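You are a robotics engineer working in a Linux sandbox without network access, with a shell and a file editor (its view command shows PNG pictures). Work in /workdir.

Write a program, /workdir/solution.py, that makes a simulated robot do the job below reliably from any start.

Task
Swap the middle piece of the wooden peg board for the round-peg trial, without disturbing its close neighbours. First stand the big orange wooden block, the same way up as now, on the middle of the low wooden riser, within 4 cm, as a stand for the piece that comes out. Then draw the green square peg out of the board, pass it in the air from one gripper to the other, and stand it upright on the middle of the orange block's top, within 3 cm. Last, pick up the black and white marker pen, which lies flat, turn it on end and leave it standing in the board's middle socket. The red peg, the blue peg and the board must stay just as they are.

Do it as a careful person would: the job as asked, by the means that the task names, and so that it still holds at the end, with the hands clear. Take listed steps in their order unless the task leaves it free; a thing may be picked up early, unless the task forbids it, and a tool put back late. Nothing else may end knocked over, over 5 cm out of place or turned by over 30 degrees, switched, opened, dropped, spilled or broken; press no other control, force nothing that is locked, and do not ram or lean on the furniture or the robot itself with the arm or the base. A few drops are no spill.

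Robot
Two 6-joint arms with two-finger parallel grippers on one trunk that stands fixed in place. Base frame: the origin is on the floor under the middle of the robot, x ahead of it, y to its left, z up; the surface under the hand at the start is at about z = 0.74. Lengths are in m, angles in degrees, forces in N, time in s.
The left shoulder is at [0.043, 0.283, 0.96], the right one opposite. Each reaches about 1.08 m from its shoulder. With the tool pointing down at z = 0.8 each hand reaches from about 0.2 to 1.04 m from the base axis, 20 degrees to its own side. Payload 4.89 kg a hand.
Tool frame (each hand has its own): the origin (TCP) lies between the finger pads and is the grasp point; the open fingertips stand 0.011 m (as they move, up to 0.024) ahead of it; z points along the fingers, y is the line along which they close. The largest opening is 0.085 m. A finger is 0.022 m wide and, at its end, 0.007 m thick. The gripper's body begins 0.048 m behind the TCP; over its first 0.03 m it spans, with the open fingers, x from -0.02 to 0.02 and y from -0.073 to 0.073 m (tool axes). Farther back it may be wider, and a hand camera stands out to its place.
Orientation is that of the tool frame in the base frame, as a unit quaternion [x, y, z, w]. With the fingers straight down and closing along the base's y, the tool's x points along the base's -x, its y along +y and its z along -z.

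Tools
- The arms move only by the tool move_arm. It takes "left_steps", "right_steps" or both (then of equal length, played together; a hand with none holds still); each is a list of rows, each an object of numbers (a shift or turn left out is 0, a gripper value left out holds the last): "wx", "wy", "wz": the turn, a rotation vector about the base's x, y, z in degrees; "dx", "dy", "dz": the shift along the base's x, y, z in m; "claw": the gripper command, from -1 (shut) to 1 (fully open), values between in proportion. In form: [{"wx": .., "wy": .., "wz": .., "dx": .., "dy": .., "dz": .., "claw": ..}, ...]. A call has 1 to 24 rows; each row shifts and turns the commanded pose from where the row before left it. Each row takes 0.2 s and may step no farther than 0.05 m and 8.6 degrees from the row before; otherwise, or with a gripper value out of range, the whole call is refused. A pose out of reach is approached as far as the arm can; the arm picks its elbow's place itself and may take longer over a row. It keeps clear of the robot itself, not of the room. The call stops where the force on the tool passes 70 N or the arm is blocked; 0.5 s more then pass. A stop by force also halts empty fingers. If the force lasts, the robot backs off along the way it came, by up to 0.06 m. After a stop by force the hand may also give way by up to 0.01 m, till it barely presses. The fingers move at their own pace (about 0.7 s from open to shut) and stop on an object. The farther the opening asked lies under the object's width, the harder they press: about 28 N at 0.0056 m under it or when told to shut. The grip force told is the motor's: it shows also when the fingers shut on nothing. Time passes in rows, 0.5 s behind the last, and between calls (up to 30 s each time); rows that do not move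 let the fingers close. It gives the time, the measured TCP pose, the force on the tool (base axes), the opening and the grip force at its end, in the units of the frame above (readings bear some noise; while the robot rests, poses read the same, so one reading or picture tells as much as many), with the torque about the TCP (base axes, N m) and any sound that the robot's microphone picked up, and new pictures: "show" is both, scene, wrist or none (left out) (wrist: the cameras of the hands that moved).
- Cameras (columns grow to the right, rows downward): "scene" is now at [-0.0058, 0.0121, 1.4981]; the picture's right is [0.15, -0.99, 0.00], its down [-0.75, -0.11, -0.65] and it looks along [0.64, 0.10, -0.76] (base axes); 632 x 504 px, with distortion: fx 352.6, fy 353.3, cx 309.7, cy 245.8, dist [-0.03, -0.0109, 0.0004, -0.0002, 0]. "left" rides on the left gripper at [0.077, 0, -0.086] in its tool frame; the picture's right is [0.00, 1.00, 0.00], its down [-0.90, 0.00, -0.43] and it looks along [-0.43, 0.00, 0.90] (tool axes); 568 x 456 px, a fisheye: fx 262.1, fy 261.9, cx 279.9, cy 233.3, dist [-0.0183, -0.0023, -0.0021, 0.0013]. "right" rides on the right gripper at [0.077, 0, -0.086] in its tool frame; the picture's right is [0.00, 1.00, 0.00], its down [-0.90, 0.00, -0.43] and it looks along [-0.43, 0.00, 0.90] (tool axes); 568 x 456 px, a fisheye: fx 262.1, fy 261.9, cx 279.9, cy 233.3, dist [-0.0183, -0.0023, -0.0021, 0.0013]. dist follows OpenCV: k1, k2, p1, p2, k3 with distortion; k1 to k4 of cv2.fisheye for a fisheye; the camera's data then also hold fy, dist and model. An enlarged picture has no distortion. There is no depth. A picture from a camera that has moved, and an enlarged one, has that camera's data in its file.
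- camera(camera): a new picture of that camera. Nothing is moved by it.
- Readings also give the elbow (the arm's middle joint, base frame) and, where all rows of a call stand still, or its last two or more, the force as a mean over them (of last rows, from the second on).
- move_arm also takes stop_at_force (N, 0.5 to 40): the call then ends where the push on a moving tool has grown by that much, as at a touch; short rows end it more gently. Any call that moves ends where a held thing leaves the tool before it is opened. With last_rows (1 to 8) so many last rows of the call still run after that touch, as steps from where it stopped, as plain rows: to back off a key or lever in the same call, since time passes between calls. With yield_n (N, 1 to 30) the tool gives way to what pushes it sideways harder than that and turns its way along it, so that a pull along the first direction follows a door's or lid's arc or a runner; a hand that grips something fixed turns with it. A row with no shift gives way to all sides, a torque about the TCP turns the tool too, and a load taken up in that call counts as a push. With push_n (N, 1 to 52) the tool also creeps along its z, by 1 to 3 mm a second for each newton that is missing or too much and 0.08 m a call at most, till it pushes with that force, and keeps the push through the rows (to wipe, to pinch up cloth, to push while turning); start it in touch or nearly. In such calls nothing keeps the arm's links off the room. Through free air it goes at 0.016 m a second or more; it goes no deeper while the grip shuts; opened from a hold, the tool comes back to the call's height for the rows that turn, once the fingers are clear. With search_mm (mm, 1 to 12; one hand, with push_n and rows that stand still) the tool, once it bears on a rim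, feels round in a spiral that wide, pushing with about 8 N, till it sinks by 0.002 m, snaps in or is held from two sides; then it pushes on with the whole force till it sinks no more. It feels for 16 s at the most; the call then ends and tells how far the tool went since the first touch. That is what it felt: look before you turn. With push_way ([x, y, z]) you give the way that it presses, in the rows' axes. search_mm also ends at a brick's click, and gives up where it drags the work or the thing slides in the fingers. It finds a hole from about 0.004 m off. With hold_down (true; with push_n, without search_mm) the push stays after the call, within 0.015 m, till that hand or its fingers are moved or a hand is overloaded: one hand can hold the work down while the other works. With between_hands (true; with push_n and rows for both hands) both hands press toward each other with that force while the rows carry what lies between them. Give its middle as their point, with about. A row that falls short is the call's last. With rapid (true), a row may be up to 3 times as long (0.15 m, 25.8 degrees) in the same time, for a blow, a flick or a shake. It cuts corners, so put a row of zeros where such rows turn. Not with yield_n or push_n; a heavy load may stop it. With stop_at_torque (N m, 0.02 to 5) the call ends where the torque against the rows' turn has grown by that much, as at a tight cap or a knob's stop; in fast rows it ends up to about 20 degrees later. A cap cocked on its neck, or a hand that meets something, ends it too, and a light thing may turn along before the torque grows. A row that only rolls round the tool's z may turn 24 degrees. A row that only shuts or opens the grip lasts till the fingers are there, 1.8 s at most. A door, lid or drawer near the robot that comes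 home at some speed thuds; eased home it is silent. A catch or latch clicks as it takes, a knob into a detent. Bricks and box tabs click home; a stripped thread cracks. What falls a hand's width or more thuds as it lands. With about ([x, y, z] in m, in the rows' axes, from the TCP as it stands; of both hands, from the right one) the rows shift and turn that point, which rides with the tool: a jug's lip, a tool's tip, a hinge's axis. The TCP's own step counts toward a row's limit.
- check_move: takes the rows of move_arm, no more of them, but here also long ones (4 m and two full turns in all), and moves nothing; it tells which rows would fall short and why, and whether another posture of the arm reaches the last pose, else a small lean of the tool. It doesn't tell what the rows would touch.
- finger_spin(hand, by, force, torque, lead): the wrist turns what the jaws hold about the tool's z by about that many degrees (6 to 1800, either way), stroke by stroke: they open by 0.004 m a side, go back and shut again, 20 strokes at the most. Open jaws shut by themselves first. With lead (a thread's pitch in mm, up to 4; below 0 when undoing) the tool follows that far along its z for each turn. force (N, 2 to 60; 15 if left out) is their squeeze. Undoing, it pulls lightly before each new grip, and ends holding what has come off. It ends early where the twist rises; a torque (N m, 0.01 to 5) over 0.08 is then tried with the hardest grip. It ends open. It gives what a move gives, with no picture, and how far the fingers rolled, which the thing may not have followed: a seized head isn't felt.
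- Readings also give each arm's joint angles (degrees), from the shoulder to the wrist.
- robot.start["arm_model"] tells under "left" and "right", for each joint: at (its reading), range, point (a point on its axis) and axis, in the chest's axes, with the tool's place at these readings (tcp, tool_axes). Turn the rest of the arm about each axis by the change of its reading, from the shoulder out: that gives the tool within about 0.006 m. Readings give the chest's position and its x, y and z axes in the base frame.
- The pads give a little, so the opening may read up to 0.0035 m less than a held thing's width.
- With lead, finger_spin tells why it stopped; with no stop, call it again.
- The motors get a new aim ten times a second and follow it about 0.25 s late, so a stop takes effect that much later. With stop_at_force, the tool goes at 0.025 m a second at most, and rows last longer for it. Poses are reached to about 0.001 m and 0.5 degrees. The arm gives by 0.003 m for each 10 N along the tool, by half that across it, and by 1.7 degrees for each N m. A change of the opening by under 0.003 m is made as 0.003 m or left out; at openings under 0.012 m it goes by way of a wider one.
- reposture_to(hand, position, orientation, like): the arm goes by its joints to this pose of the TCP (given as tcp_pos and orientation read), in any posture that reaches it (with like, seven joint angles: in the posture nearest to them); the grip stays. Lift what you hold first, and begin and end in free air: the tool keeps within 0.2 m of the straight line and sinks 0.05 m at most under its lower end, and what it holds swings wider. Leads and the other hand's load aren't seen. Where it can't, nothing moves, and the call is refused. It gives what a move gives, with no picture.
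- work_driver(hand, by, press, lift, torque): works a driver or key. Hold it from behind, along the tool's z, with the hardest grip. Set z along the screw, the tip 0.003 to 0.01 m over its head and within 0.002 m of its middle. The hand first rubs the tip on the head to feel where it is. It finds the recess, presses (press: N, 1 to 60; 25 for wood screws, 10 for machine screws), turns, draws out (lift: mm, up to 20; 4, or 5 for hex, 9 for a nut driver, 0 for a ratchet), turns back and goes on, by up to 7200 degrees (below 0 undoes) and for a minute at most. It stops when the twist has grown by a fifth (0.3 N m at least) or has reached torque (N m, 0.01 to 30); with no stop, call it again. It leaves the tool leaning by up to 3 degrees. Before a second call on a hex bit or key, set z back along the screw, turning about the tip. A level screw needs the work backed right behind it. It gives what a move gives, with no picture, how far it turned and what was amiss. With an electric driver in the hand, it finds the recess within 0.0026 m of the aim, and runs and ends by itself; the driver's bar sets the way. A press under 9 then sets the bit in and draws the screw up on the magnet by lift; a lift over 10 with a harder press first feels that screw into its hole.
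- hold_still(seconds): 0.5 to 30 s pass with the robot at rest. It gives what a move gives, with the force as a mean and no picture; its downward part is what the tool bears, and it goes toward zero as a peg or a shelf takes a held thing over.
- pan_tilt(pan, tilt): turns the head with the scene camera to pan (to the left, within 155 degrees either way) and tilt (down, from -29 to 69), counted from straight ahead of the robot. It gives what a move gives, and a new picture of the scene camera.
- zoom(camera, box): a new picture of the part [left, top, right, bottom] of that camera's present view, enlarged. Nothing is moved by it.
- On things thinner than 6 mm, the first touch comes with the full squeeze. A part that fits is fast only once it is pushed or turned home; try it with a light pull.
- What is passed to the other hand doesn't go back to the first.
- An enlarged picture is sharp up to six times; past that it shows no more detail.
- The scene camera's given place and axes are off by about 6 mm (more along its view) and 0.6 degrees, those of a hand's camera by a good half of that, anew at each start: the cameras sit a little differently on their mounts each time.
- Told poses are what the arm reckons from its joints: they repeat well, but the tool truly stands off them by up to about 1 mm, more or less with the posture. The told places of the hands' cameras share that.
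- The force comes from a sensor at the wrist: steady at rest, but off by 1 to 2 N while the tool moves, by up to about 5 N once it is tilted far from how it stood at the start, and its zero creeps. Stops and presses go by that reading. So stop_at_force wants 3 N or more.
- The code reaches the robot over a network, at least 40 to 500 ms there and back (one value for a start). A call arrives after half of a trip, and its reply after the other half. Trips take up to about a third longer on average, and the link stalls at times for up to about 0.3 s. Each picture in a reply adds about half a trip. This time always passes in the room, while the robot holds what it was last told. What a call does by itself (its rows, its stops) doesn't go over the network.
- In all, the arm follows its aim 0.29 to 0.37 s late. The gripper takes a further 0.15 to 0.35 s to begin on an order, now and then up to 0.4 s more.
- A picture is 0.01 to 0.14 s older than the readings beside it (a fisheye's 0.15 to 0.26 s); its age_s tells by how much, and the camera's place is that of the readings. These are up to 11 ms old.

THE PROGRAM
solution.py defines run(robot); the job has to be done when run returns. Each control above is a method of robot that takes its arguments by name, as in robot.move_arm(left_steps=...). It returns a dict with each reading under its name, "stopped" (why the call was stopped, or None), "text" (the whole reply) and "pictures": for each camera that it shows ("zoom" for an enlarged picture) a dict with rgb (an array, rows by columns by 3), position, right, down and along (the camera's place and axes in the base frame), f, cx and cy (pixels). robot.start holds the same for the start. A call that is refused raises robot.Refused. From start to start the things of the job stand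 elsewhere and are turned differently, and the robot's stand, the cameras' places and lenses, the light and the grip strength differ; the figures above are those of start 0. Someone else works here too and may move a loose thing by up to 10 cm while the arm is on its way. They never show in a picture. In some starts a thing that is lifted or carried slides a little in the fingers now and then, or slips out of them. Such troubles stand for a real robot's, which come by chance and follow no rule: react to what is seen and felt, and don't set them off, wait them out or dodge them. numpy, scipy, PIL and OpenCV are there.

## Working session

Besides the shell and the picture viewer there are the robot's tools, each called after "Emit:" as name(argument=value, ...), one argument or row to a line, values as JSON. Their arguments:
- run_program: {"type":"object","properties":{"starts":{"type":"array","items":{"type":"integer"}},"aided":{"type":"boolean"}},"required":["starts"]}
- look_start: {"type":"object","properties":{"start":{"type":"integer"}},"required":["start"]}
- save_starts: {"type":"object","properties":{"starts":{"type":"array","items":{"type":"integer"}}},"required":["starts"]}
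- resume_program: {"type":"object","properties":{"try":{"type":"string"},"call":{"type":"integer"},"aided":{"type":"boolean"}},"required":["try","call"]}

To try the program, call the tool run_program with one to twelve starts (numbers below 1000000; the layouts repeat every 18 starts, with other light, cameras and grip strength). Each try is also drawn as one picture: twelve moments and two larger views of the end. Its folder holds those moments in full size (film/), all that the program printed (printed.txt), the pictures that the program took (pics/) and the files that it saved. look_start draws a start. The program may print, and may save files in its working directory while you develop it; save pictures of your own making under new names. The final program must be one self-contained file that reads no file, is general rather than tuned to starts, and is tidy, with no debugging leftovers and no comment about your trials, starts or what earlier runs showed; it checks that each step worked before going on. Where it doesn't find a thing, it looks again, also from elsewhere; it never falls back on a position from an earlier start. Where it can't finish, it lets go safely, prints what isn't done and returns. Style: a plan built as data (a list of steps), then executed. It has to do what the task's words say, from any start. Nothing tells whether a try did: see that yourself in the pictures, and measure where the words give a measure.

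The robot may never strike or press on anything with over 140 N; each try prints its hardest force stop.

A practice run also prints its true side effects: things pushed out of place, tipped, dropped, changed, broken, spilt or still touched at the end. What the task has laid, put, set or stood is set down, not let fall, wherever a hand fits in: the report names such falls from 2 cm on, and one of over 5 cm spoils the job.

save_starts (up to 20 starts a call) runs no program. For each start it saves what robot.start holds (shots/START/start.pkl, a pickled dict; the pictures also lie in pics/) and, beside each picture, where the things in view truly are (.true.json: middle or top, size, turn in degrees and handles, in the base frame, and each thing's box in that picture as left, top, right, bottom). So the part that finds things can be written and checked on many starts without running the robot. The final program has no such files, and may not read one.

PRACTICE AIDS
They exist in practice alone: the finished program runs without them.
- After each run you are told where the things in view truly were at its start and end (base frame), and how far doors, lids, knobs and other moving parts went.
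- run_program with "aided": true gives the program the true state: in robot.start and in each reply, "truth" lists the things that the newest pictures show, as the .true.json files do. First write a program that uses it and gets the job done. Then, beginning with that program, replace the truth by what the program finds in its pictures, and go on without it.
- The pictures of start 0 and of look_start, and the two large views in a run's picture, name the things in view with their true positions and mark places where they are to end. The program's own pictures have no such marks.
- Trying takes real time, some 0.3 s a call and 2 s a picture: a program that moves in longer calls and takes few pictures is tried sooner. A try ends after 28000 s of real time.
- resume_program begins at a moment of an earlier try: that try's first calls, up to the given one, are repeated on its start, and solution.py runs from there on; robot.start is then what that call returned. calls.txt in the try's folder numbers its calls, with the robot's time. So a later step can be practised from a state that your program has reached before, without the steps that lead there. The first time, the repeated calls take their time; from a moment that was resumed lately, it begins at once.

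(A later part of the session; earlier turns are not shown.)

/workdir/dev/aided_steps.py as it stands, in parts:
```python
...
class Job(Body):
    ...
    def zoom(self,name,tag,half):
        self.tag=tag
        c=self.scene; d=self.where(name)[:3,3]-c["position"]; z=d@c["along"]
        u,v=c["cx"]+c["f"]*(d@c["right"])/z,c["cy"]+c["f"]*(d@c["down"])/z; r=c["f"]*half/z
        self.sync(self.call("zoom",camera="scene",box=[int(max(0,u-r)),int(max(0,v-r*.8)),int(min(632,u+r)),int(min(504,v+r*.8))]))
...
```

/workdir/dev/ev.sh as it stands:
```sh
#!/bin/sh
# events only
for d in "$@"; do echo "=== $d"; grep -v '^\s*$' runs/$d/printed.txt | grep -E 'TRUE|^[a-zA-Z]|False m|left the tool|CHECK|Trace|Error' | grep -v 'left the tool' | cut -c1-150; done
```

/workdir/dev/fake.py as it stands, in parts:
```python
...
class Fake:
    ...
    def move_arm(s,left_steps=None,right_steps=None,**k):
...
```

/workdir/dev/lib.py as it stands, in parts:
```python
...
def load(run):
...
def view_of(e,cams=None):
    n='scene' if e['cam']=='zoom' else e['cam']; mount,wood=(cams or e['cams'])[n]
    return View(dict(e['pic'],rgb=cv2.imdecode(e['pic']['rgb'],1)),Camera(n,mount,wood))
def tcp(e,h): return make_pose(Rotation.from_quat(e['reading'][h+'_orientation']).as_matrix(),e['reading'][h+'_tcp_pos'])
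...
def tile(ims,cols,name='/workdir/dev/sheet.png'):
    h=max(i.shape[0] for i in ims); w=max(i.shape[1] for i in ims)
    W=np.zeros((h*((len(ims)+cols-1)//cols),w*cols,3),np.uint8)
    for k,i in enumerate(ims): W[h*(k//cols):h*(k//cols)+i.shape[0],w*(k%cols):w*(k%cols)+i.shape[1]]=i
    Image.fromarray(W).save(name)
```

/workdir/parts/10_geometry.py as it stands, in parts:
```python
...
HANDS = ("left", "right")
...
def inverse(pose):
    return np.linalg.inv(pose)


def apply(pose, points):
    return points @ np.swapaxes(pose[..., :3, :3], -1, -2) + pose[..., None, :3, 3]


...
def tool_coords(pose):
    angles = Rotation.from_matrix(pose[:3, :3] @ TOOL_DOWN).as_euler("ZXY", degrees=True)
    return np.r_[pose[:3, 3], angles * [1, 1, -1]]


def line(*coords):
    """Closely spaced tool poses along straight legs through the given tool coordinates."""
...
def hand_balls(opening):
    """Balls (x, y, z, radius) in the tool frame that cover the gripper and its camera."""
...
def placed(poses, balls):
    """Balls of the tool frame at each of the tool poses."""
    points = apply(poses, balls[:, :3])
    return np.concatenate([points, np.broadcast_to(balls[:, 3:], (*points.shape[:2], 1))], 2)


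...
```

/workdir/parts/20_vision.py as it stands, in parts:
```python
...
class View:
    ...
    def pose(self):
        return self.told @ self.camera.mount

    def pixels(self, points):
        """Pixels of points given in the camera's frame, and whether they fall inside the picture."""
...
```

```bash
cd /workdir && dev/ev.sh $(cd runs; ls -d 013_*) | grep -v "job is done"; echo; grep -v '^\s*$' runs/013_start407/printed.txt | cut -c1-150 | awk '$1>300 || $1+0==0' | tail -75
```

```text
=== 013_start407
 141.1   TRUE SLIDE block in right [-0. -0. 20.] -> [-66.  -0.  50.] tilt 0 z 0.787 put/carry
 144.7   TRUE MOVE green [ 0.58  -0.082  0.794] -> [ 0.59  -0.083  0.794] tilt 0 put/carry
 144.7   TRUE MOVE red [ 0.58  -0.012  0.794] -> [ 0.584 -0.014  0.794] tilt 0 put/carry
 144.7   TRUE MOVE blue [ 0.58  -0.152  0.794] -> [ 0.596 -0.153  0.794] tilt 0 put/carry
 144.7   TRUE MOVE board [ 0.58  -0.082  0.761] -> [ 0.59  -0.083  0.761] tilt 0 put/carry
 152.6   TRUE SLIDE block in right [-66.  -0.  50.] -> [-68.  -1.  77.] tilt 0 z 0.786 put/carry/put_aside
stand the block on the middle of the riser: the block slipped out of the right hand
 265.0   TRUE SLIDE green in left [-8. -0. 37.] -> [-36. -73.  97.] tilt 30 z 0.787 hand_over
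 266.2   TRUE SLIDE green in left [-36. -73.  97.] -> [ -20. -108.  132.] tilt 90 z 0.755 hand_over
pass the peg to the other gripper: the green slipped out of the left hand
 309.1   TRUE SLIDE green in right [-19.   0.  25.] -> [-15.  -0.  53.] tilt 98 z 0.76 pick/put_aside
 311.1   TRUE SLIDE green in right [-15.  -0.  53.] -> [-19.   0.  49.] tilt 90 z 0.755 pick/put_aside/set_down
draw the green peg out of the board: the green lay awkwardly and has been shifted
draw the green peg out of the board: the fingers missed the green
draw the green peg out of the board: the fingers missed the green
draw the green peg out of the board: the fingers missed the green
 568.3   TRUE SLIDE pen in left [-3.  1. 22.] -> [-6. 19. 85.] tilt 0 z 0.749 put/carry
stand the pen in the middle socket: the pen slipped out of the left hand
stand the pen in the middle socket: the pen did not touch down where it should
stand the pen in the middle socket: the pen did not touch down where it should
stand the pen in the middle socket: the pen did not touch down where it should
=== 013_start412
draw the green peg out of the board: the green slipped out of the left hand
 236.3   TRUE SLIDE green in right [-14.   0.  36.] -> [-15.  -0.  40.] tilt 2 z 0.849 hand_over
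 276.5   TRUE SLIDE green in left [-14.   0.   3.] -> [-11.  -1.   4.] tilt 3 z 0.982 put/carry
 352.1   TRUE SLIDE pen in right [-4. -1. 22.] -> [-20.  66. 205.] tilt 162 z 0.749 put/carry
stand the pen in the middle socket: the pen slipped out of the right hand
=== 013_start413
 131.4   TRUE MOVE block [0.439 0.254 0.786] -> [0.394 0.166 0.786] tilt 0 pick/aim
 132.8 still_there block False m 0.05
=== 013_start414
=== 013_start415
 157.3   TRUE SLIDE block in right [-9. -0. 25.] -> [-11.  -1.  34.] tilt 3 z 0.881 put/carry
 171.8   TRUE SLIDE block in right [-11.  -1.  34.] -> [-14.   1.  46.] tilt 0 z 0.859 put
 273.8   TRUE SLIDE green in right [-16.   1.   4.] -> [-12.   1.   5.] tilt 3 z 0.981 put/carry
=== 013_start416
 238.4   TRUE SLIDE green in left [-8. -1. 37.] -> [-9. -0. 43.] tilt 2 z 0.849 hand_over
 280.6   TRUE SLIDE green in right [-15.  -0.   5.] -> [154.  37.  10.] tilt 90 z 0.755 put/carry
stand the peg on the middle of the block: the green slipped out of the right hand
 350.8   TRUE SLIDE green in right [12.  1. 28.] -> [16.  0. 32.] tilt 1 z 0.95 put
=== 013_start417
=== 013_start418
 141.4   TRUE SLIDE block in right [-7.  0. 27.] -> [-8.  0. 30.] tilt 1 z 0.885 put/carry
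=== 013_start419
=== 013_start420
=== 013_start421
 119.5   TRUE MOVE block [0.439 0.232 0.786] -> [0.498 0.189 0.786] tilt 0 pick/aim
 120.7 still_there block False m 0.03
pick up the orange block: the block is not where it was
 284.9   TRUE SLIDE green in left [-16.  -0.   3.] -> [ 112. -110.   39.] tilt 90 z 0.755 put/carry
stand the peg on the middle of the block: the green slipped out of the left hand
 334.2   TRUE SLIDE green in left [12.  0. 24.] -> [ 28. -53. 192.] tilt 90 z 0.755 put/carry
stand the peg on the middle of the block: the green slipped out of the left hand
 379.5   TRUE SLIDE green in left [ 2. -0. 14.] -> [ 1.  0. 17.] tilt 89 z 0.782 pick/put_aside
draw the green peg out of the board: the green lay awkwardly and has been shifted
 427.6   TRUE SLIDE green in left [12. -1. 23.] -> [ 17. -11.  75.] tilt 90 z 0.755 put/carry
stand the peg on the middle of the block: the green slipped out of the left hand
 474.5   TRUE SLIDE green in left [12.  0. 26.] -> [14. -1. 30.] tilt 3 z 0.981 put/carry
=== 013_start422
 150.7   TRUE SLIDE block in left [-22.  -0.  30.] -> [-42.  44.  65.] tilt 0 z 0.786 put/carry
stand the block on the middle of the riser: the block slipped out of the left hand
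 320.2   TRUE SLIDE green in left [-16.  -1.   5.] -> [-14.  -1.   7.] tilt 2 z 0.979 put/check_grip
 391.4   TRUE SLIDE pen in left [-4. -1. 21.] -> [-28.  22.  98.] tilt 18 z 0.749 put/carry
stand the pen in the middle socket: the pen slipped out of the left hand

 302.4 choose_spot right [  0.684   0.126   0.767 -59.365  -0.146  30.864]
 309.1   TRUE SLIDE green in right [-19.   0.  25.] -> [-15.  -0.  53.] tilt 98 z 0.76 pick/put_aside
 311.1   stopped: pick/put_aside/set_down stopped in row 6 (right hand): the force on the tool changed by as much as was asked; the 
 311.1   TRUE SLIDE green in right [-15.  -0.  53.] -> [-19.   0.  49.] tilt 90 z 0.755 pick/put_aside/set_down
draw the green peg out of the board: the green lay awkwardly and has been shifted
 326.9 spot green True err [ 0.1 -0.5 -0.3] true tilt 90 m 1.00/0.29/0.97
 326.9 choose_grip green left [  0.717   0.07    0.767 -59.399   0.    -35.008] False
 338.0 spot green True err [-0.3 -2.  -0.4] true tilt 90 m 0.58/1.00
 342.8 still_there green True m 1.00
 345.7   stopped: pick stopped in row 9 (left hand): the force on the tool changed by as much as was asked; the c
draw the green peg out of the board: the fingers missed the green
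 360.0 spot green True err [ 0.1 -0.5 -0.3] true tilt 90 m 1.00/0.27/0.96
 360.0 choose_grip green right [  0.717   0.07    0.767 -59.382   0.    -35.008] False
 371.0 spot green True err [-0.5 -1.1 -0.4] true tilt 90 m 0.58/1.00
 375.8 still_there green True m 1.00
 378.9   stopped: pick stopped in row 9 (right hand): the force on the tool changed by as much as was asked; the 
draw the green peg out of the board: the fingers missed the green
 393.8 spot green True err [ 0.1 -0.5 -0.3] true tilt 90 m 1.00/0.29/0.96
 393.8 choose_grip green right [  0.717   0.07    0.767 -59.386   0.    -35.008] False
 404.4 spot green True err [-0.4 -1.  -0.2] true tilt 90 m 0.58/1.00
 409.0 still_there green True m 1.00
 412.0   stopped: pick stopped in row 9 (right hand): the force on the tool changed by as much as was asked; the 
draw the green peg out of the board: the fingers missed the green
 426.9 spot green True err [ 0.1 -0.5 -0.2] true tilt 90 m 1.00/0.29/0.96
 426.9 choose_grip green right [  0.715   0.074   0.767 -59.373   0.    -25.007] False
 437.0 spot green True err [-0.6 -0.7 -0.4] true tilt 90 m 0.58/1.00
 441.4 still_there green True m 1.00
 447.6 grasp right green True 0.0301
 451.1 check_grip right green slid 0.4 lean 90.3 err [ 0.2 -0.5 -0.2] true tilt 90 m 0.80
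 451.1 choose_meeting right [ 0.48   0.267  0.873 89.349  0.066 65.271]
 464.1 check_grip right green slid 1.1 lean 0.3 err [-1.   0.3  0.2] true tilt 0 m 0.74
 473.4 check_grip right green slid 0.2 lean 0.1 err [-0.9  0.3  0.3] true tilt 0 m 0.87
 483.3 grasp left green True 0.0301
 494.1 check_grip left green slid 1.1 lean 0.7 err [-0.1  0.2  1.4] true tilt 0 m 0.62
 494.1 choose_place green [  0.89   -0.213   0.936 -40.611  -0.25   65.641]
 507.2 check_grip left green slid 2.1 lean 0.3 err [-0.7 -0.8  1. ] true tilt 2 m 0.98/0.54
 515.3   stopped: put stopped in row 11 (left hand): the force on the tool changed by as much as was asked; the 
       in socket [ 0.5596 -0.1238  0.8074] lean 33.2 match 0.47
 533.3 spot pen True err [-0.  -0.5  0.1] true tilt 0 m 0.47/0.88/0.00
 533.3 choose_grip pen left [  0.303   0.24    0.767  -3.44    0.    -44.976] False
 549.1 spot pen True err [ 1.3 -2.  -0.2] true tilt 0 m 0.70/0.00
 554.1 still_there pen True m 0.67
 560.3 grasp left pen True 0.0166
 563.7 check_grip left pen slid 2.1 lean 89.7 err [ 0.9 -0.1 -2.2] true tilt 1 m 0.40
 563.7 choose_place pen [  0.579  -0.063   0.832 -90.213  -0.262  45.157]
 568.3   stopped: put/carry stopped in row 8 (left hand): the held thing left the tool; the commanded pose is now the 
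 568.3   TRUE SLIDE pen in left [-3.  1. 22.] -> [-6. 19. 85.] tilt 0 z 0.749 put/carry
stand the pen in the middle socket: the pen slipped out of the left hand
       in socket [ 0.5598 -0.1233  0.8071] lean 36.3 match 0.45
 578.8 spot pen True err [-0.2 -1.1  0.1] true tilt 0 m 0.45/0.90/0.00
 578.8 choose_grip pen left [  0.337   0.179   0.767 -21.05    0.    -44.975] False
 594.8 spot pen True err [ 1.2 -2.7 -0.2] true tilt 0 m 0.72/0.00
 599.7 still_there pen True m 0.64
 605.8 grasp left pen True 0.0166
 609.2 check_grip left pen slid 1.7 lean 90.3 err [ 1.5 -1.7  1.6] true tilt 1 m 0.46
 609.2 choose_place pen [  0.58   -0.067   0.831 -89.928  -0.72   44.698]
 620.9 check_grip left pen slid 4.7 lean 179.1 err [-1.6 -0.7  0.5] true tilt 91 m 0.61
 625.6 check_grip left pen slid 0.3 lean 179.4 err [-1.2 -0.6  0.2] true tilt 91 m 0.59
 630.8   stopped: put stopped in row 8 (left hand): the force on the tool changed by as much as was asked; the c
stand the pen in the middle socket: the pen did not touch down where it should
 633.8 choose_place pen [  0.58   -0.063   0.834 -89.944   0.062  44.293]
 637.0 check_grip left pen slid 0.1 lean 179.7 err [-1.2 -1.1  0. ] true tilt 91 m 0.61
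 642.2   stopped: put stopped in row 8 (left hand): the force on the tool changed by as much as was asked; the c
stand the pen in the middle socket: the pen did not touch down where it should
 645.1 choose_place pen [  0.583  -0.063   0.834 -99.947   0.276  44.397]
 648.9 check_grip left pen slid 0.6 lean 179.8 err [-1.7 -0.7  0.4] true tilt 90 m 0.59
 654.3   stopped: put stopped in row 10 (left hand): the force on the tool changed by as much as was asked; the 
stand the pen in the middle socket: the pen did not touch down where it should
 657.4 choose_place pen [  0.58   -0.063   0.833 -89.947   0.057  44.367]
 661.4 check_grip left pen slid 0.8 lean 179.8 err [-1.6 -1.   0.3] true tilt 90 m 0.60
 670.8   stopped: put stopped in row 11 (left hand): the force on the tool changed by as much as was asked; the 
       in socket [ 0.5806 -0.0823  0.8205] lean 179.8 match 0.66
       in socket [ 0.5816 -0.0825  0.819 ] lean 179.9 match 0.87
The job is done.
..........
```

```bash
cd /workdir && grep -v '^\s*$' runs/013_start407/printed.txt | cut -c1-150 | awk '$1>120 && $1<215' | head -32; cat > dev/t_a.py <<'EOF'
exec(open('/workdir/dev/lib.py').read())
L=load('013_start407'); ims=[]
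for e in L:
    if 130<e['clock']<165:
        print(e['clock'],e['cam'],e['tag'],tool_coords(tcp(e,'right')),e['R']['block']['centre'],e['R']['block']['yaw'],e['reading']['right_ft_force'])
        ims.append(cv2.resize(view_of(e).lens['rgb'],(480,384)))
tile(ims,3)
EOF
python3 dev/t_a.py
```

```text
 123.4 still_there block True m 1.00
 129.9 grasp right block True 0.0547
 133.4 check_grip right block slid 1.7 lean 0.8 err [-1.3 -0.5  1. ] true tilt 0 m 0.55
 133.4 choose_place block [   0.896   -0.22     0.879 -110.096    0.579   -0.761]
 141.1   TRUE SLIDE block in right [-0. -0. 20.] -> [-66.  -0.  50.] tilt 0 z 0.787 put/carry
 144.7   TRUE MOVE green [ 0.58  -0.082  0.794] -> [ 0.59  -0.083  0.794] tilt 0 put/carry
 144.7   TRUE MOVE red [ 0.58  -0.012  0.794] -> [ 0.584 -0.014  0.794] tilt 0 put/carry
 144.7   TRUE MOVE blue [ 0.58  -0.152  0.794] -> [ 0.596 -0.153  0.794] tilt 0 put/carry
 144.7   TRUE MOVE board [ 0.58  -0.082  0.761] -> [ 0.59  -0.083  0.761] tilt 0 put/carry
 145.9 check_grip right block slid 30.0 lean 1.4 err [-55.6   9.    3.1] true tilt 0 m 0.26
 145.9 choose_spot right [ 0.592 -0.35   0.835 -9.417  0.714 -2.118]
 152.6   stopped: put/carry/put_aside stopped in row 6 (right hand): the held thing left the tool; the commanded pose is now the
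 152.6   TRUE SLIDE block in right [-66.  -0.  50.] -> [-68.  -1.  77.] tilt 0 z 0.786 put/carry/put_aside
 154.5   stopped: back_off stopped in row 1 (right hand): the held thing left the tool; the commanded pose is now the
 161.7 spot block True err [ 2.1 -1.4  0.4] true tilt 0 m 0.79/0.78
 161.7 choose_grip block right [  0.658  -0.361   0.814  -5.92   -0.06  -18.004] False
 171.3 spot block True err [0.5 0.  0. ] true tilt 0 m 0.89
 175.8 still_there block True m 0.80
 182.2 grasp right block True 0.0547
 185.7 check_grip right block slid 0.8 lean 1.0 err [-0.4 -0.5  0.2] true tilt 0 m 0.53
 185.7 choose_place block [   0.898   -0.22     0.887 -139.736    0.641  -17.648]
 194.2 check_grip right block slid 2.0 lean 0.3 err [ 1.4 -1.4 -0.1] true tilt 1 m 0.53
 201.8 check_grip right block slid 1.7 lean 1.6 err [ 0.6 -1.6  0.3] true tilt 1 m 0.68
 210.4   stopped: put stopped in row 11 (right hand): the force on the tool changed by as much as was asked; the
133.4 right pick/check_grip [  0.38  -0.14   0.84 124.46  -0.01  -0.26] [0.382, -0.145, 0.816] -55.0 [0.5, 0.4, -3.5]
133.4 zoom pick/check_grip [  0.38  -0.14   0.84 124.46  -0.01  -0.26] [0.382, -0.145, 0.816] -55.0 [0.5, 0.4, -3.5]
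145.9 right put/carry/check_grip [ 0.56 -0.35  0.85 -9.41  0.28 -0.83] [0.62, -0.359, 0.795] 171.0 [0.1, 0.0, -3.6]
145.9 zoom put/carry/check_grip [ 0.56 -0.35  0.85 -9.41  0.28 -0.83] [0.62, -0.359, 0.795] 171.0 [0.1, 0.0, -3.6]
161.7 scene pick/find [ 0.39 -0.5   1.1  -0.12  0.23 -0.23] [0.656, -0.36, 0.786] 175.0 [-0.4, -0.5, 0.3]
161.7 zoom pick/find [ 0.39 -0.5   1.1  -0.12  0.23 -0.23] [0.656, -0.36, 0.786] 175.0 [-0.4, -0.5, 0.3]
```

View /workdir/dev/sheet.png

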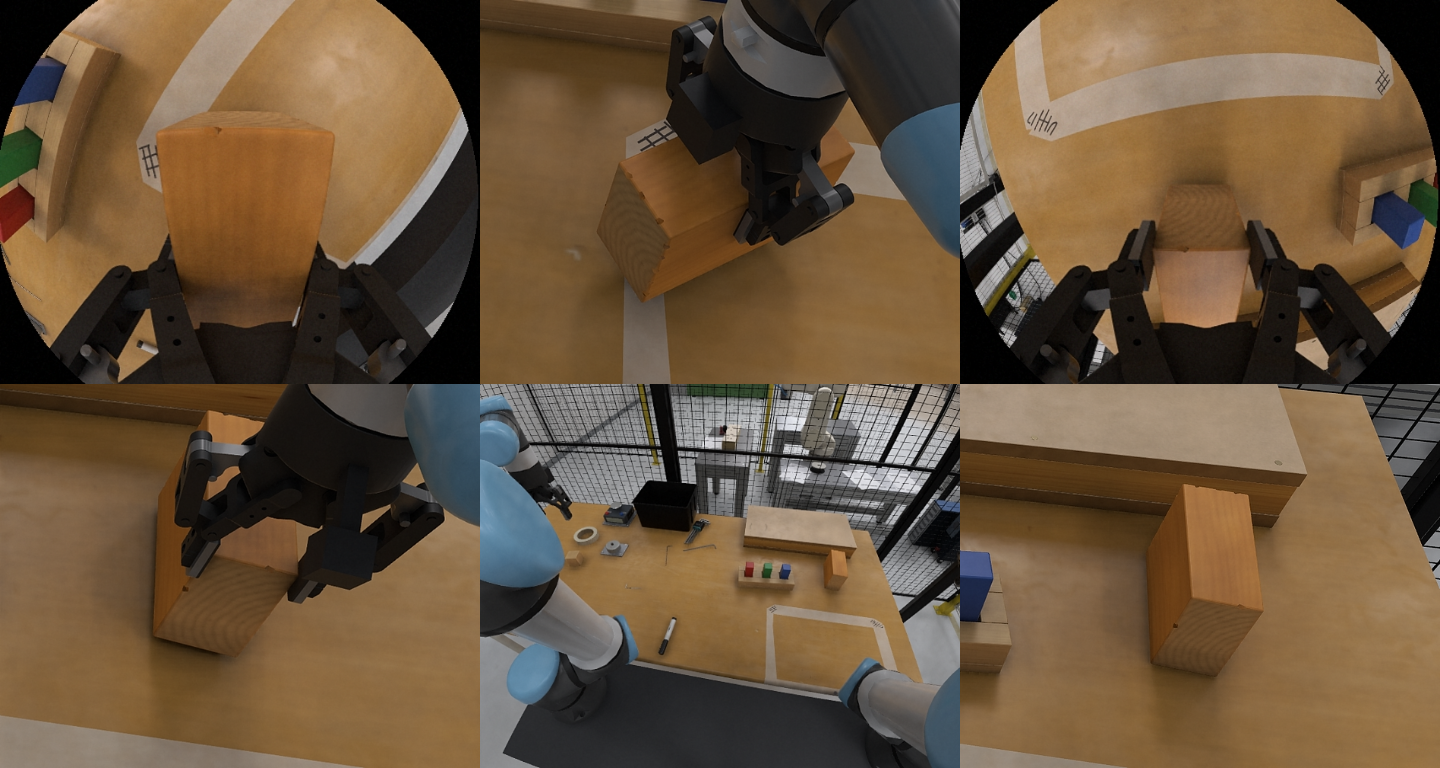

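```bash
cd /workdir && awk '$2>335 && $2<350' runs/013_start407/calls.txt; cat > dev/t_a.py <<'EOF'
exec(open('/workdir/dev/lib.py').read())
L=load('013_start407'); ims=[]
for e in L:
    if 325<e['clock']<345 or 374<e['clock']<377:
        h='left' if e['clock']<350 else 'right'
        print(e['clock'],e['cam'],e['tag'],tool_coords(tcp(e,h)).round(4).tolist(),e['R']['green']['centre'],e['R']['green']['yaw'],e['reading'][h+'_ft_force'],e['reading'][h+'_gripper_width'])
        ims.append(cv2.resize(view_of(e).lens['rgb'],(480,384)))
tile(ims[1:],4)
EOF
python3 dev/t_a.py
```

```text
180 336.8 s move_arm
181 338.0 s hold_still
182 338.2 s camera
183 341.6 s move_arm
184 342.8 s hold_still
185 343.0 s camera
186 345.7 s move_arm
187 346.9 s hold_still
188 347.9 s move_arm
326.9 scene pick/find [0.4505, 0.5811, 1.1002, 0.2293, -0.1144, -0.1148] [0.706, 0.09, 0.755] -149.0 [0.3, 0.4, -0.2] 0.0
326.9 zoom pick/find [0.4505, 0.5811, 1.1002, 0.2293, -0.1144, -0.1148] [0.706, 0.09, 0.755] -149.0 [0.3, 0.4, -0.2] 0.0
338.0 left pick/aim [0.7173, 0.0708, 0.8567, -59.2579, 0.1627, -35.0444] [0.706, 0.09, 0.755] -149.0 [-0.2, 1.2, -0.5] 0.0621
342.8 left pick/aim/still_there [0.7169, 0.0688, 0.8073, -59.6981, 0.1878, -35.0129] [0.706, 0.09, 0.755] -149.0 [0.0, 0.8, -0.1] 0.0621
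375.8 right pick/aim/still_there [0.7169, 0.0697, 0.8075, -59.2064, 0.3287, -35.2643] [0.706, 0.09, 0.755] -149.0 [-0.6, -0.2, 0.5] 0.0621
```

View /workdir/dev/sheet.png

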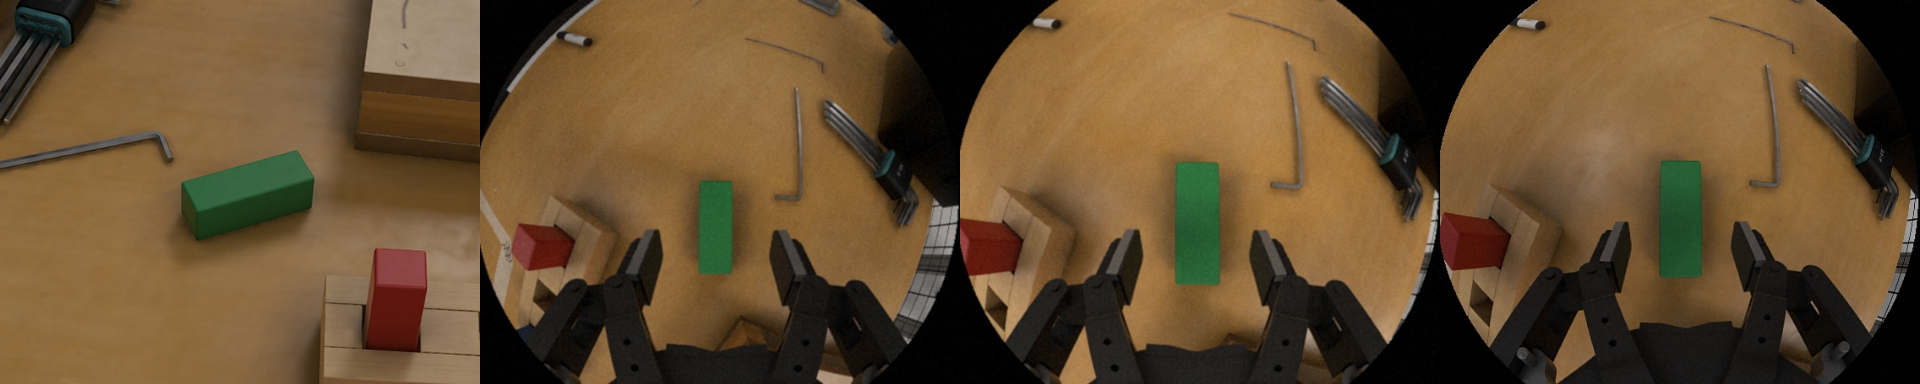

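```bash
cd /workdir && cat > /tmp/probe.py <<'EOF'
import numpy as np
def run(robot):
    for k in range(12):
        r=robot.move_arm(left_steps=[dict(dz=-0.004 if k<9 else -0.002)])
        print(r['left_tcp_pos'],r['left_ft_force'],r['left_moment'],r['stopped'])
        if np.linalg.norm(r['left_ft_force'])>8: break
    robot.zoom(camera='scene',box=[220,130,400,270])
    r=robot.camera(camera='left')
EOF
cp /tmp/probe.py solution.py
```

```text
(no output)
```

Emit:
resume_program(
  try="013_start407",
  call=185,
  aided=true,
)

```text
start 407: the program ran to its end; ended at 354 s after 12 calls; force stops 0; side effects: peg tipped; riser is still touched; picture: runs/014_start407/film.png
truly, at the start (base frame, m): wooden block middle [0.382, -0.145, 0.786], turned -55.0 degrees; wooden riser top [0.896, -0.22, 0.813], turned -90.0 degrees; green square peg middle [0.58, -0.082, 0.794], turned -90.0 degrees; marker pen middle [0.291, 0.241, 0.749], turned 177.0 degrees; middle peg socket top [0.58, -0.082, 0.752], turned -90.0 degrees; red square peg middle [0.58, -0.012, 0.794], turned -90.0 degrees; blue square peg middle [0.58, -0.152, 0.794], turned -90.0 degrees; peg board middle [0.58, -0.082, 0.761], turned -90.0 degrees; loose 5 mm hex key middle [0.725, 0.222, 0.742], turned -65.0 degrees; dark hex key middle [0.666, 0.354, 0.741], turned 15.0 degrees; 4 mm hex key middle [0.828, 0.243, 0.749], turned -101.0 degrees; 6 mm hex key middle [0.832, 0.244, 0.749], turned -101.0 degrees; thin hex key middle [0.475, 0.44, 0.741], turned 97.0 degrees; 7 mm hex key middle [0.835, 0.251, 0.746], turned -101.0 degrees; 8 mm hex key middle [0.843, 0.261, 0.746], turned -101.0 degrees; hex key holder middle [0.874, 0.26, 0.755], turned -101.0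 degrees
truly, at the end (base frame, m): wooden block middle [0.896, -0.218, 0.859], turned 40.0 degrees; wooden riser top [0.896, -0.22, 0.813], turned -90.0 degrees; green square peg middle [0.706, 0.09, 0.755], turned -149.0 degrees; marker pen middle [0.291, 0.241, 0.749], turned 177.0 degrees; middle peg socket top [0.59, -0.083, 0.752], turned -85.0 degrees; red square peg middle [0.584, -0.014, 0.794], turned -85.0 degrees; blue square peg middle [0.596, -0.153, 0.794], turned -85.0 degrees; loose 5 mm hex key middle [0.725, 0.222, 0.742], turned -65.0 degrees; peg board middle [0.59, -0.083, 0.761], turned -85.0 degrees; 4 mm hex key middle [0.828, 0.243, 0.749], turned -101.0 degrees; 6 mm hex key middle [0.832, 0.244, 0.749], turned -101.0 degrees; 7 mm hex key middle [0.835, 0.251, 0.746], turned -101.0 degrees; hex key holder middle [0.874, 0.26, 0.755], turned -101.0 degrees; 8 mm hex key middle [0.843, 0.261, 0.746], turned -101.0 degrees; dark hex key middle [0.666, 0.354, 0.741], turned 15.0 degrees; wooden riser middle [0.896, -0.22, 0.776], turned -90.0 degrees
truly, parts that move: socket screw turns from 0 (shut) to 270 (open) degrees: 0 at the start, 0 to 0 on the way, 0 at the end
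[0.717, 0.0688, 0.8029] [-0.2, 0.2, -0.9] [0.06, -0.03, 0.0] None
[0.717, 0.0688, 0.7988] [0.0, 0.8, -0.4] [-0.04, -0.02, 0.04] None
[0.7168, 0.0688, 0.7952] [-0.1, 0.4, -0.4] [0.0, -0.03, 0.03] None
[0.7169, 0.0689, 0.7915] [-0.1, 0.9, -0.5] [-0.05, -0.03, 0.04] None
[0.717, 0.0686, 0.7872] [0.5, 1.0, -0.4] [-0.06, 0.04, 0.07] None
[0.7171, 0.0686, 0.7831] [-0.3, 0.5, 0.1] [-0.04, -0.08, 0.0] None
[0.717, 0.0685, 0.779] [-0.3, 0.7, -0.6] [-0.01, -0.05, 0.0] None
[0.7169, 0.0684, 0.7751] [-0.1, 0.7, -0.7] [-0.03, -0.02, 0.03] None
[0.7177, 0.0681, 0.7736] [-1.8, 2.2, 4.6] [-0.47, -0.43, -0.01] None
[0.7178, 0.068, 0.7728] [-3.0, 2.5, 7.9] [-0.69, -0.65, -0.06] None
```

```bash
cd /workdir && ls runs/014_start407/pics | tail -4; cat > dev/t_a.py <<'EOF'
exec(open('/workdir/dev/lib.py').read())
ims=[]
for run,lo,hi in(('013_start407',460,497),('013_start416',230,280)):
  for e in load(run):
    if lo<e['clock']<hi and (e['cam']=='zoom' or len(ims)<2):
        v=view_of(e); im=v.lens['rgb'].copy()
        for h in HANDS:
            b=placed(tcp(e,h)[None],hand_balls(e['reading'][h+'_gripper_width']))[0]; c=apply(inverse(v.pose()),b[:,:3]); uv,seen=v.pixels(c)
            if e['cam']=='zoom':
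              for u,r,z in zip(uv,b[:,3],c[:,2]):
                if r>.01: cv2.circle(im,tuple(u.astype(int)),int(r/z*v.lens['f']),(255,255,0),1)
        ims.append(cv2.resize(np.clip(255*(im/255.)**.6,0,255).astype(np.uint8),(600,480)))
tile(ims[:6],3)
EOF
python3 dev/t_a.py
```

```text
233_zoom.json
233_zoom.png
234_left.json
234_left.png
```

View /workdir/dev/sheet.png

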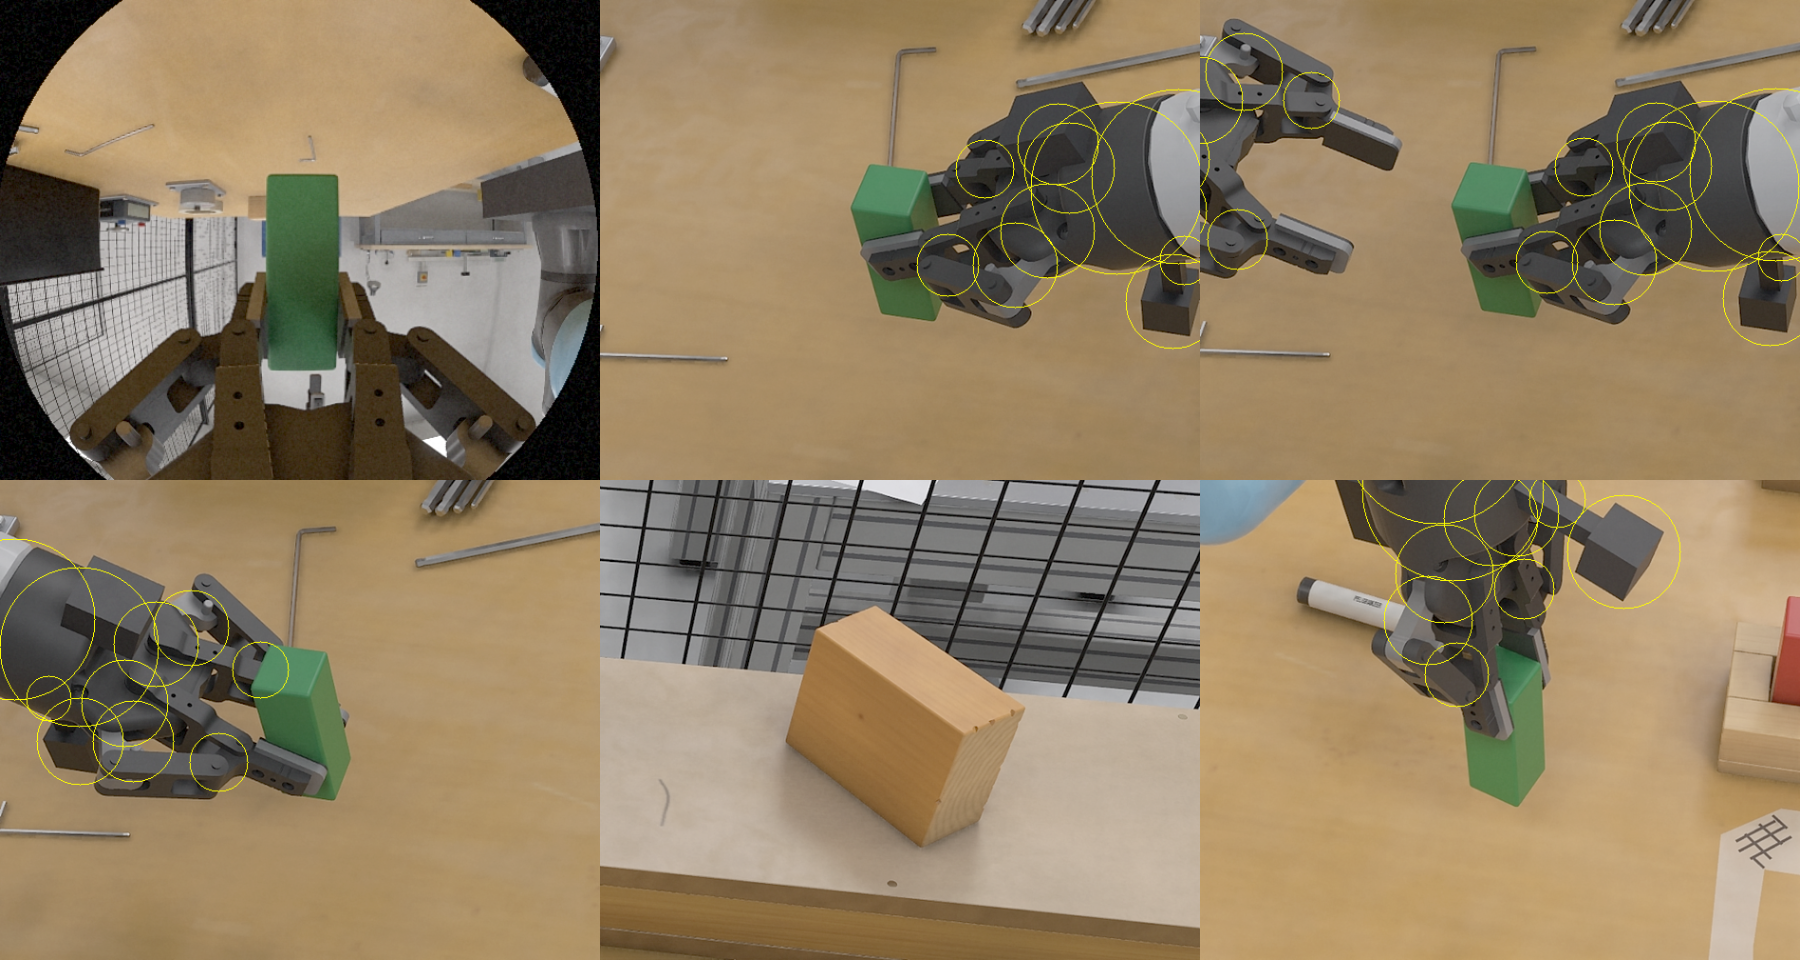

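```bash
cd /workdir && cat > dev/t_a.py <<'EOF'
exec(open('/workdir/dev/lib.py').read())
ims=[]
lo_,hi_=np.array([-.054,-.022,-.122]),np.array([-.02,.022,-.082])
C=np.array(list(product(*zip(lo_,hi_))))
for run,lo,hi in(('013_start407',470,494.05),('013_start416',230,280),('013_start407',130,135)):
  for e in load(run):
    if lo<e['clock']<hi and e['cam']=='zoom' and 'check_grip' in e['tag']:
        v=view_of(e); im=np.clip(255*(v.lens['rgb']/255.)**.6,0,255).astype(np.uint8)
        for h in HANDS:
            W=inverse(v.pose())@tcp(e,h); uv,_=v.pixels(apply(W,C)); o=e['reading'][h+'_gripper_width']; half=o/2
            if np.abs(uv).max()>1500: continue
            for i,j in product(range(8),range(8)):
                if (i^j) in(1,2,4): cv2.line(im,tuple(uv[i].astype(int)),tuple(uv[j].astype(int)),(255,0,0),1)
            b=np.array([(x,s*(.055+.17*half),-.062-.5*half,.009) for s in(-1,1) for x in(-.006,.006)]); c=apply(W,b[:,:3]); uv,_=v.pixels(c)
            for u,r,z in zip(uv,b[:,3],c[:,2]): cv2.circle(im,tuple(u.astype(int)),int(r/z*v.lens['f']),(255,255,0),1)
        ims.append(cv2.resize(im,(600,480)))
tile(ims[:6],3)
EOF
python3 dev/t_a.py
```

```text
(no output)
```

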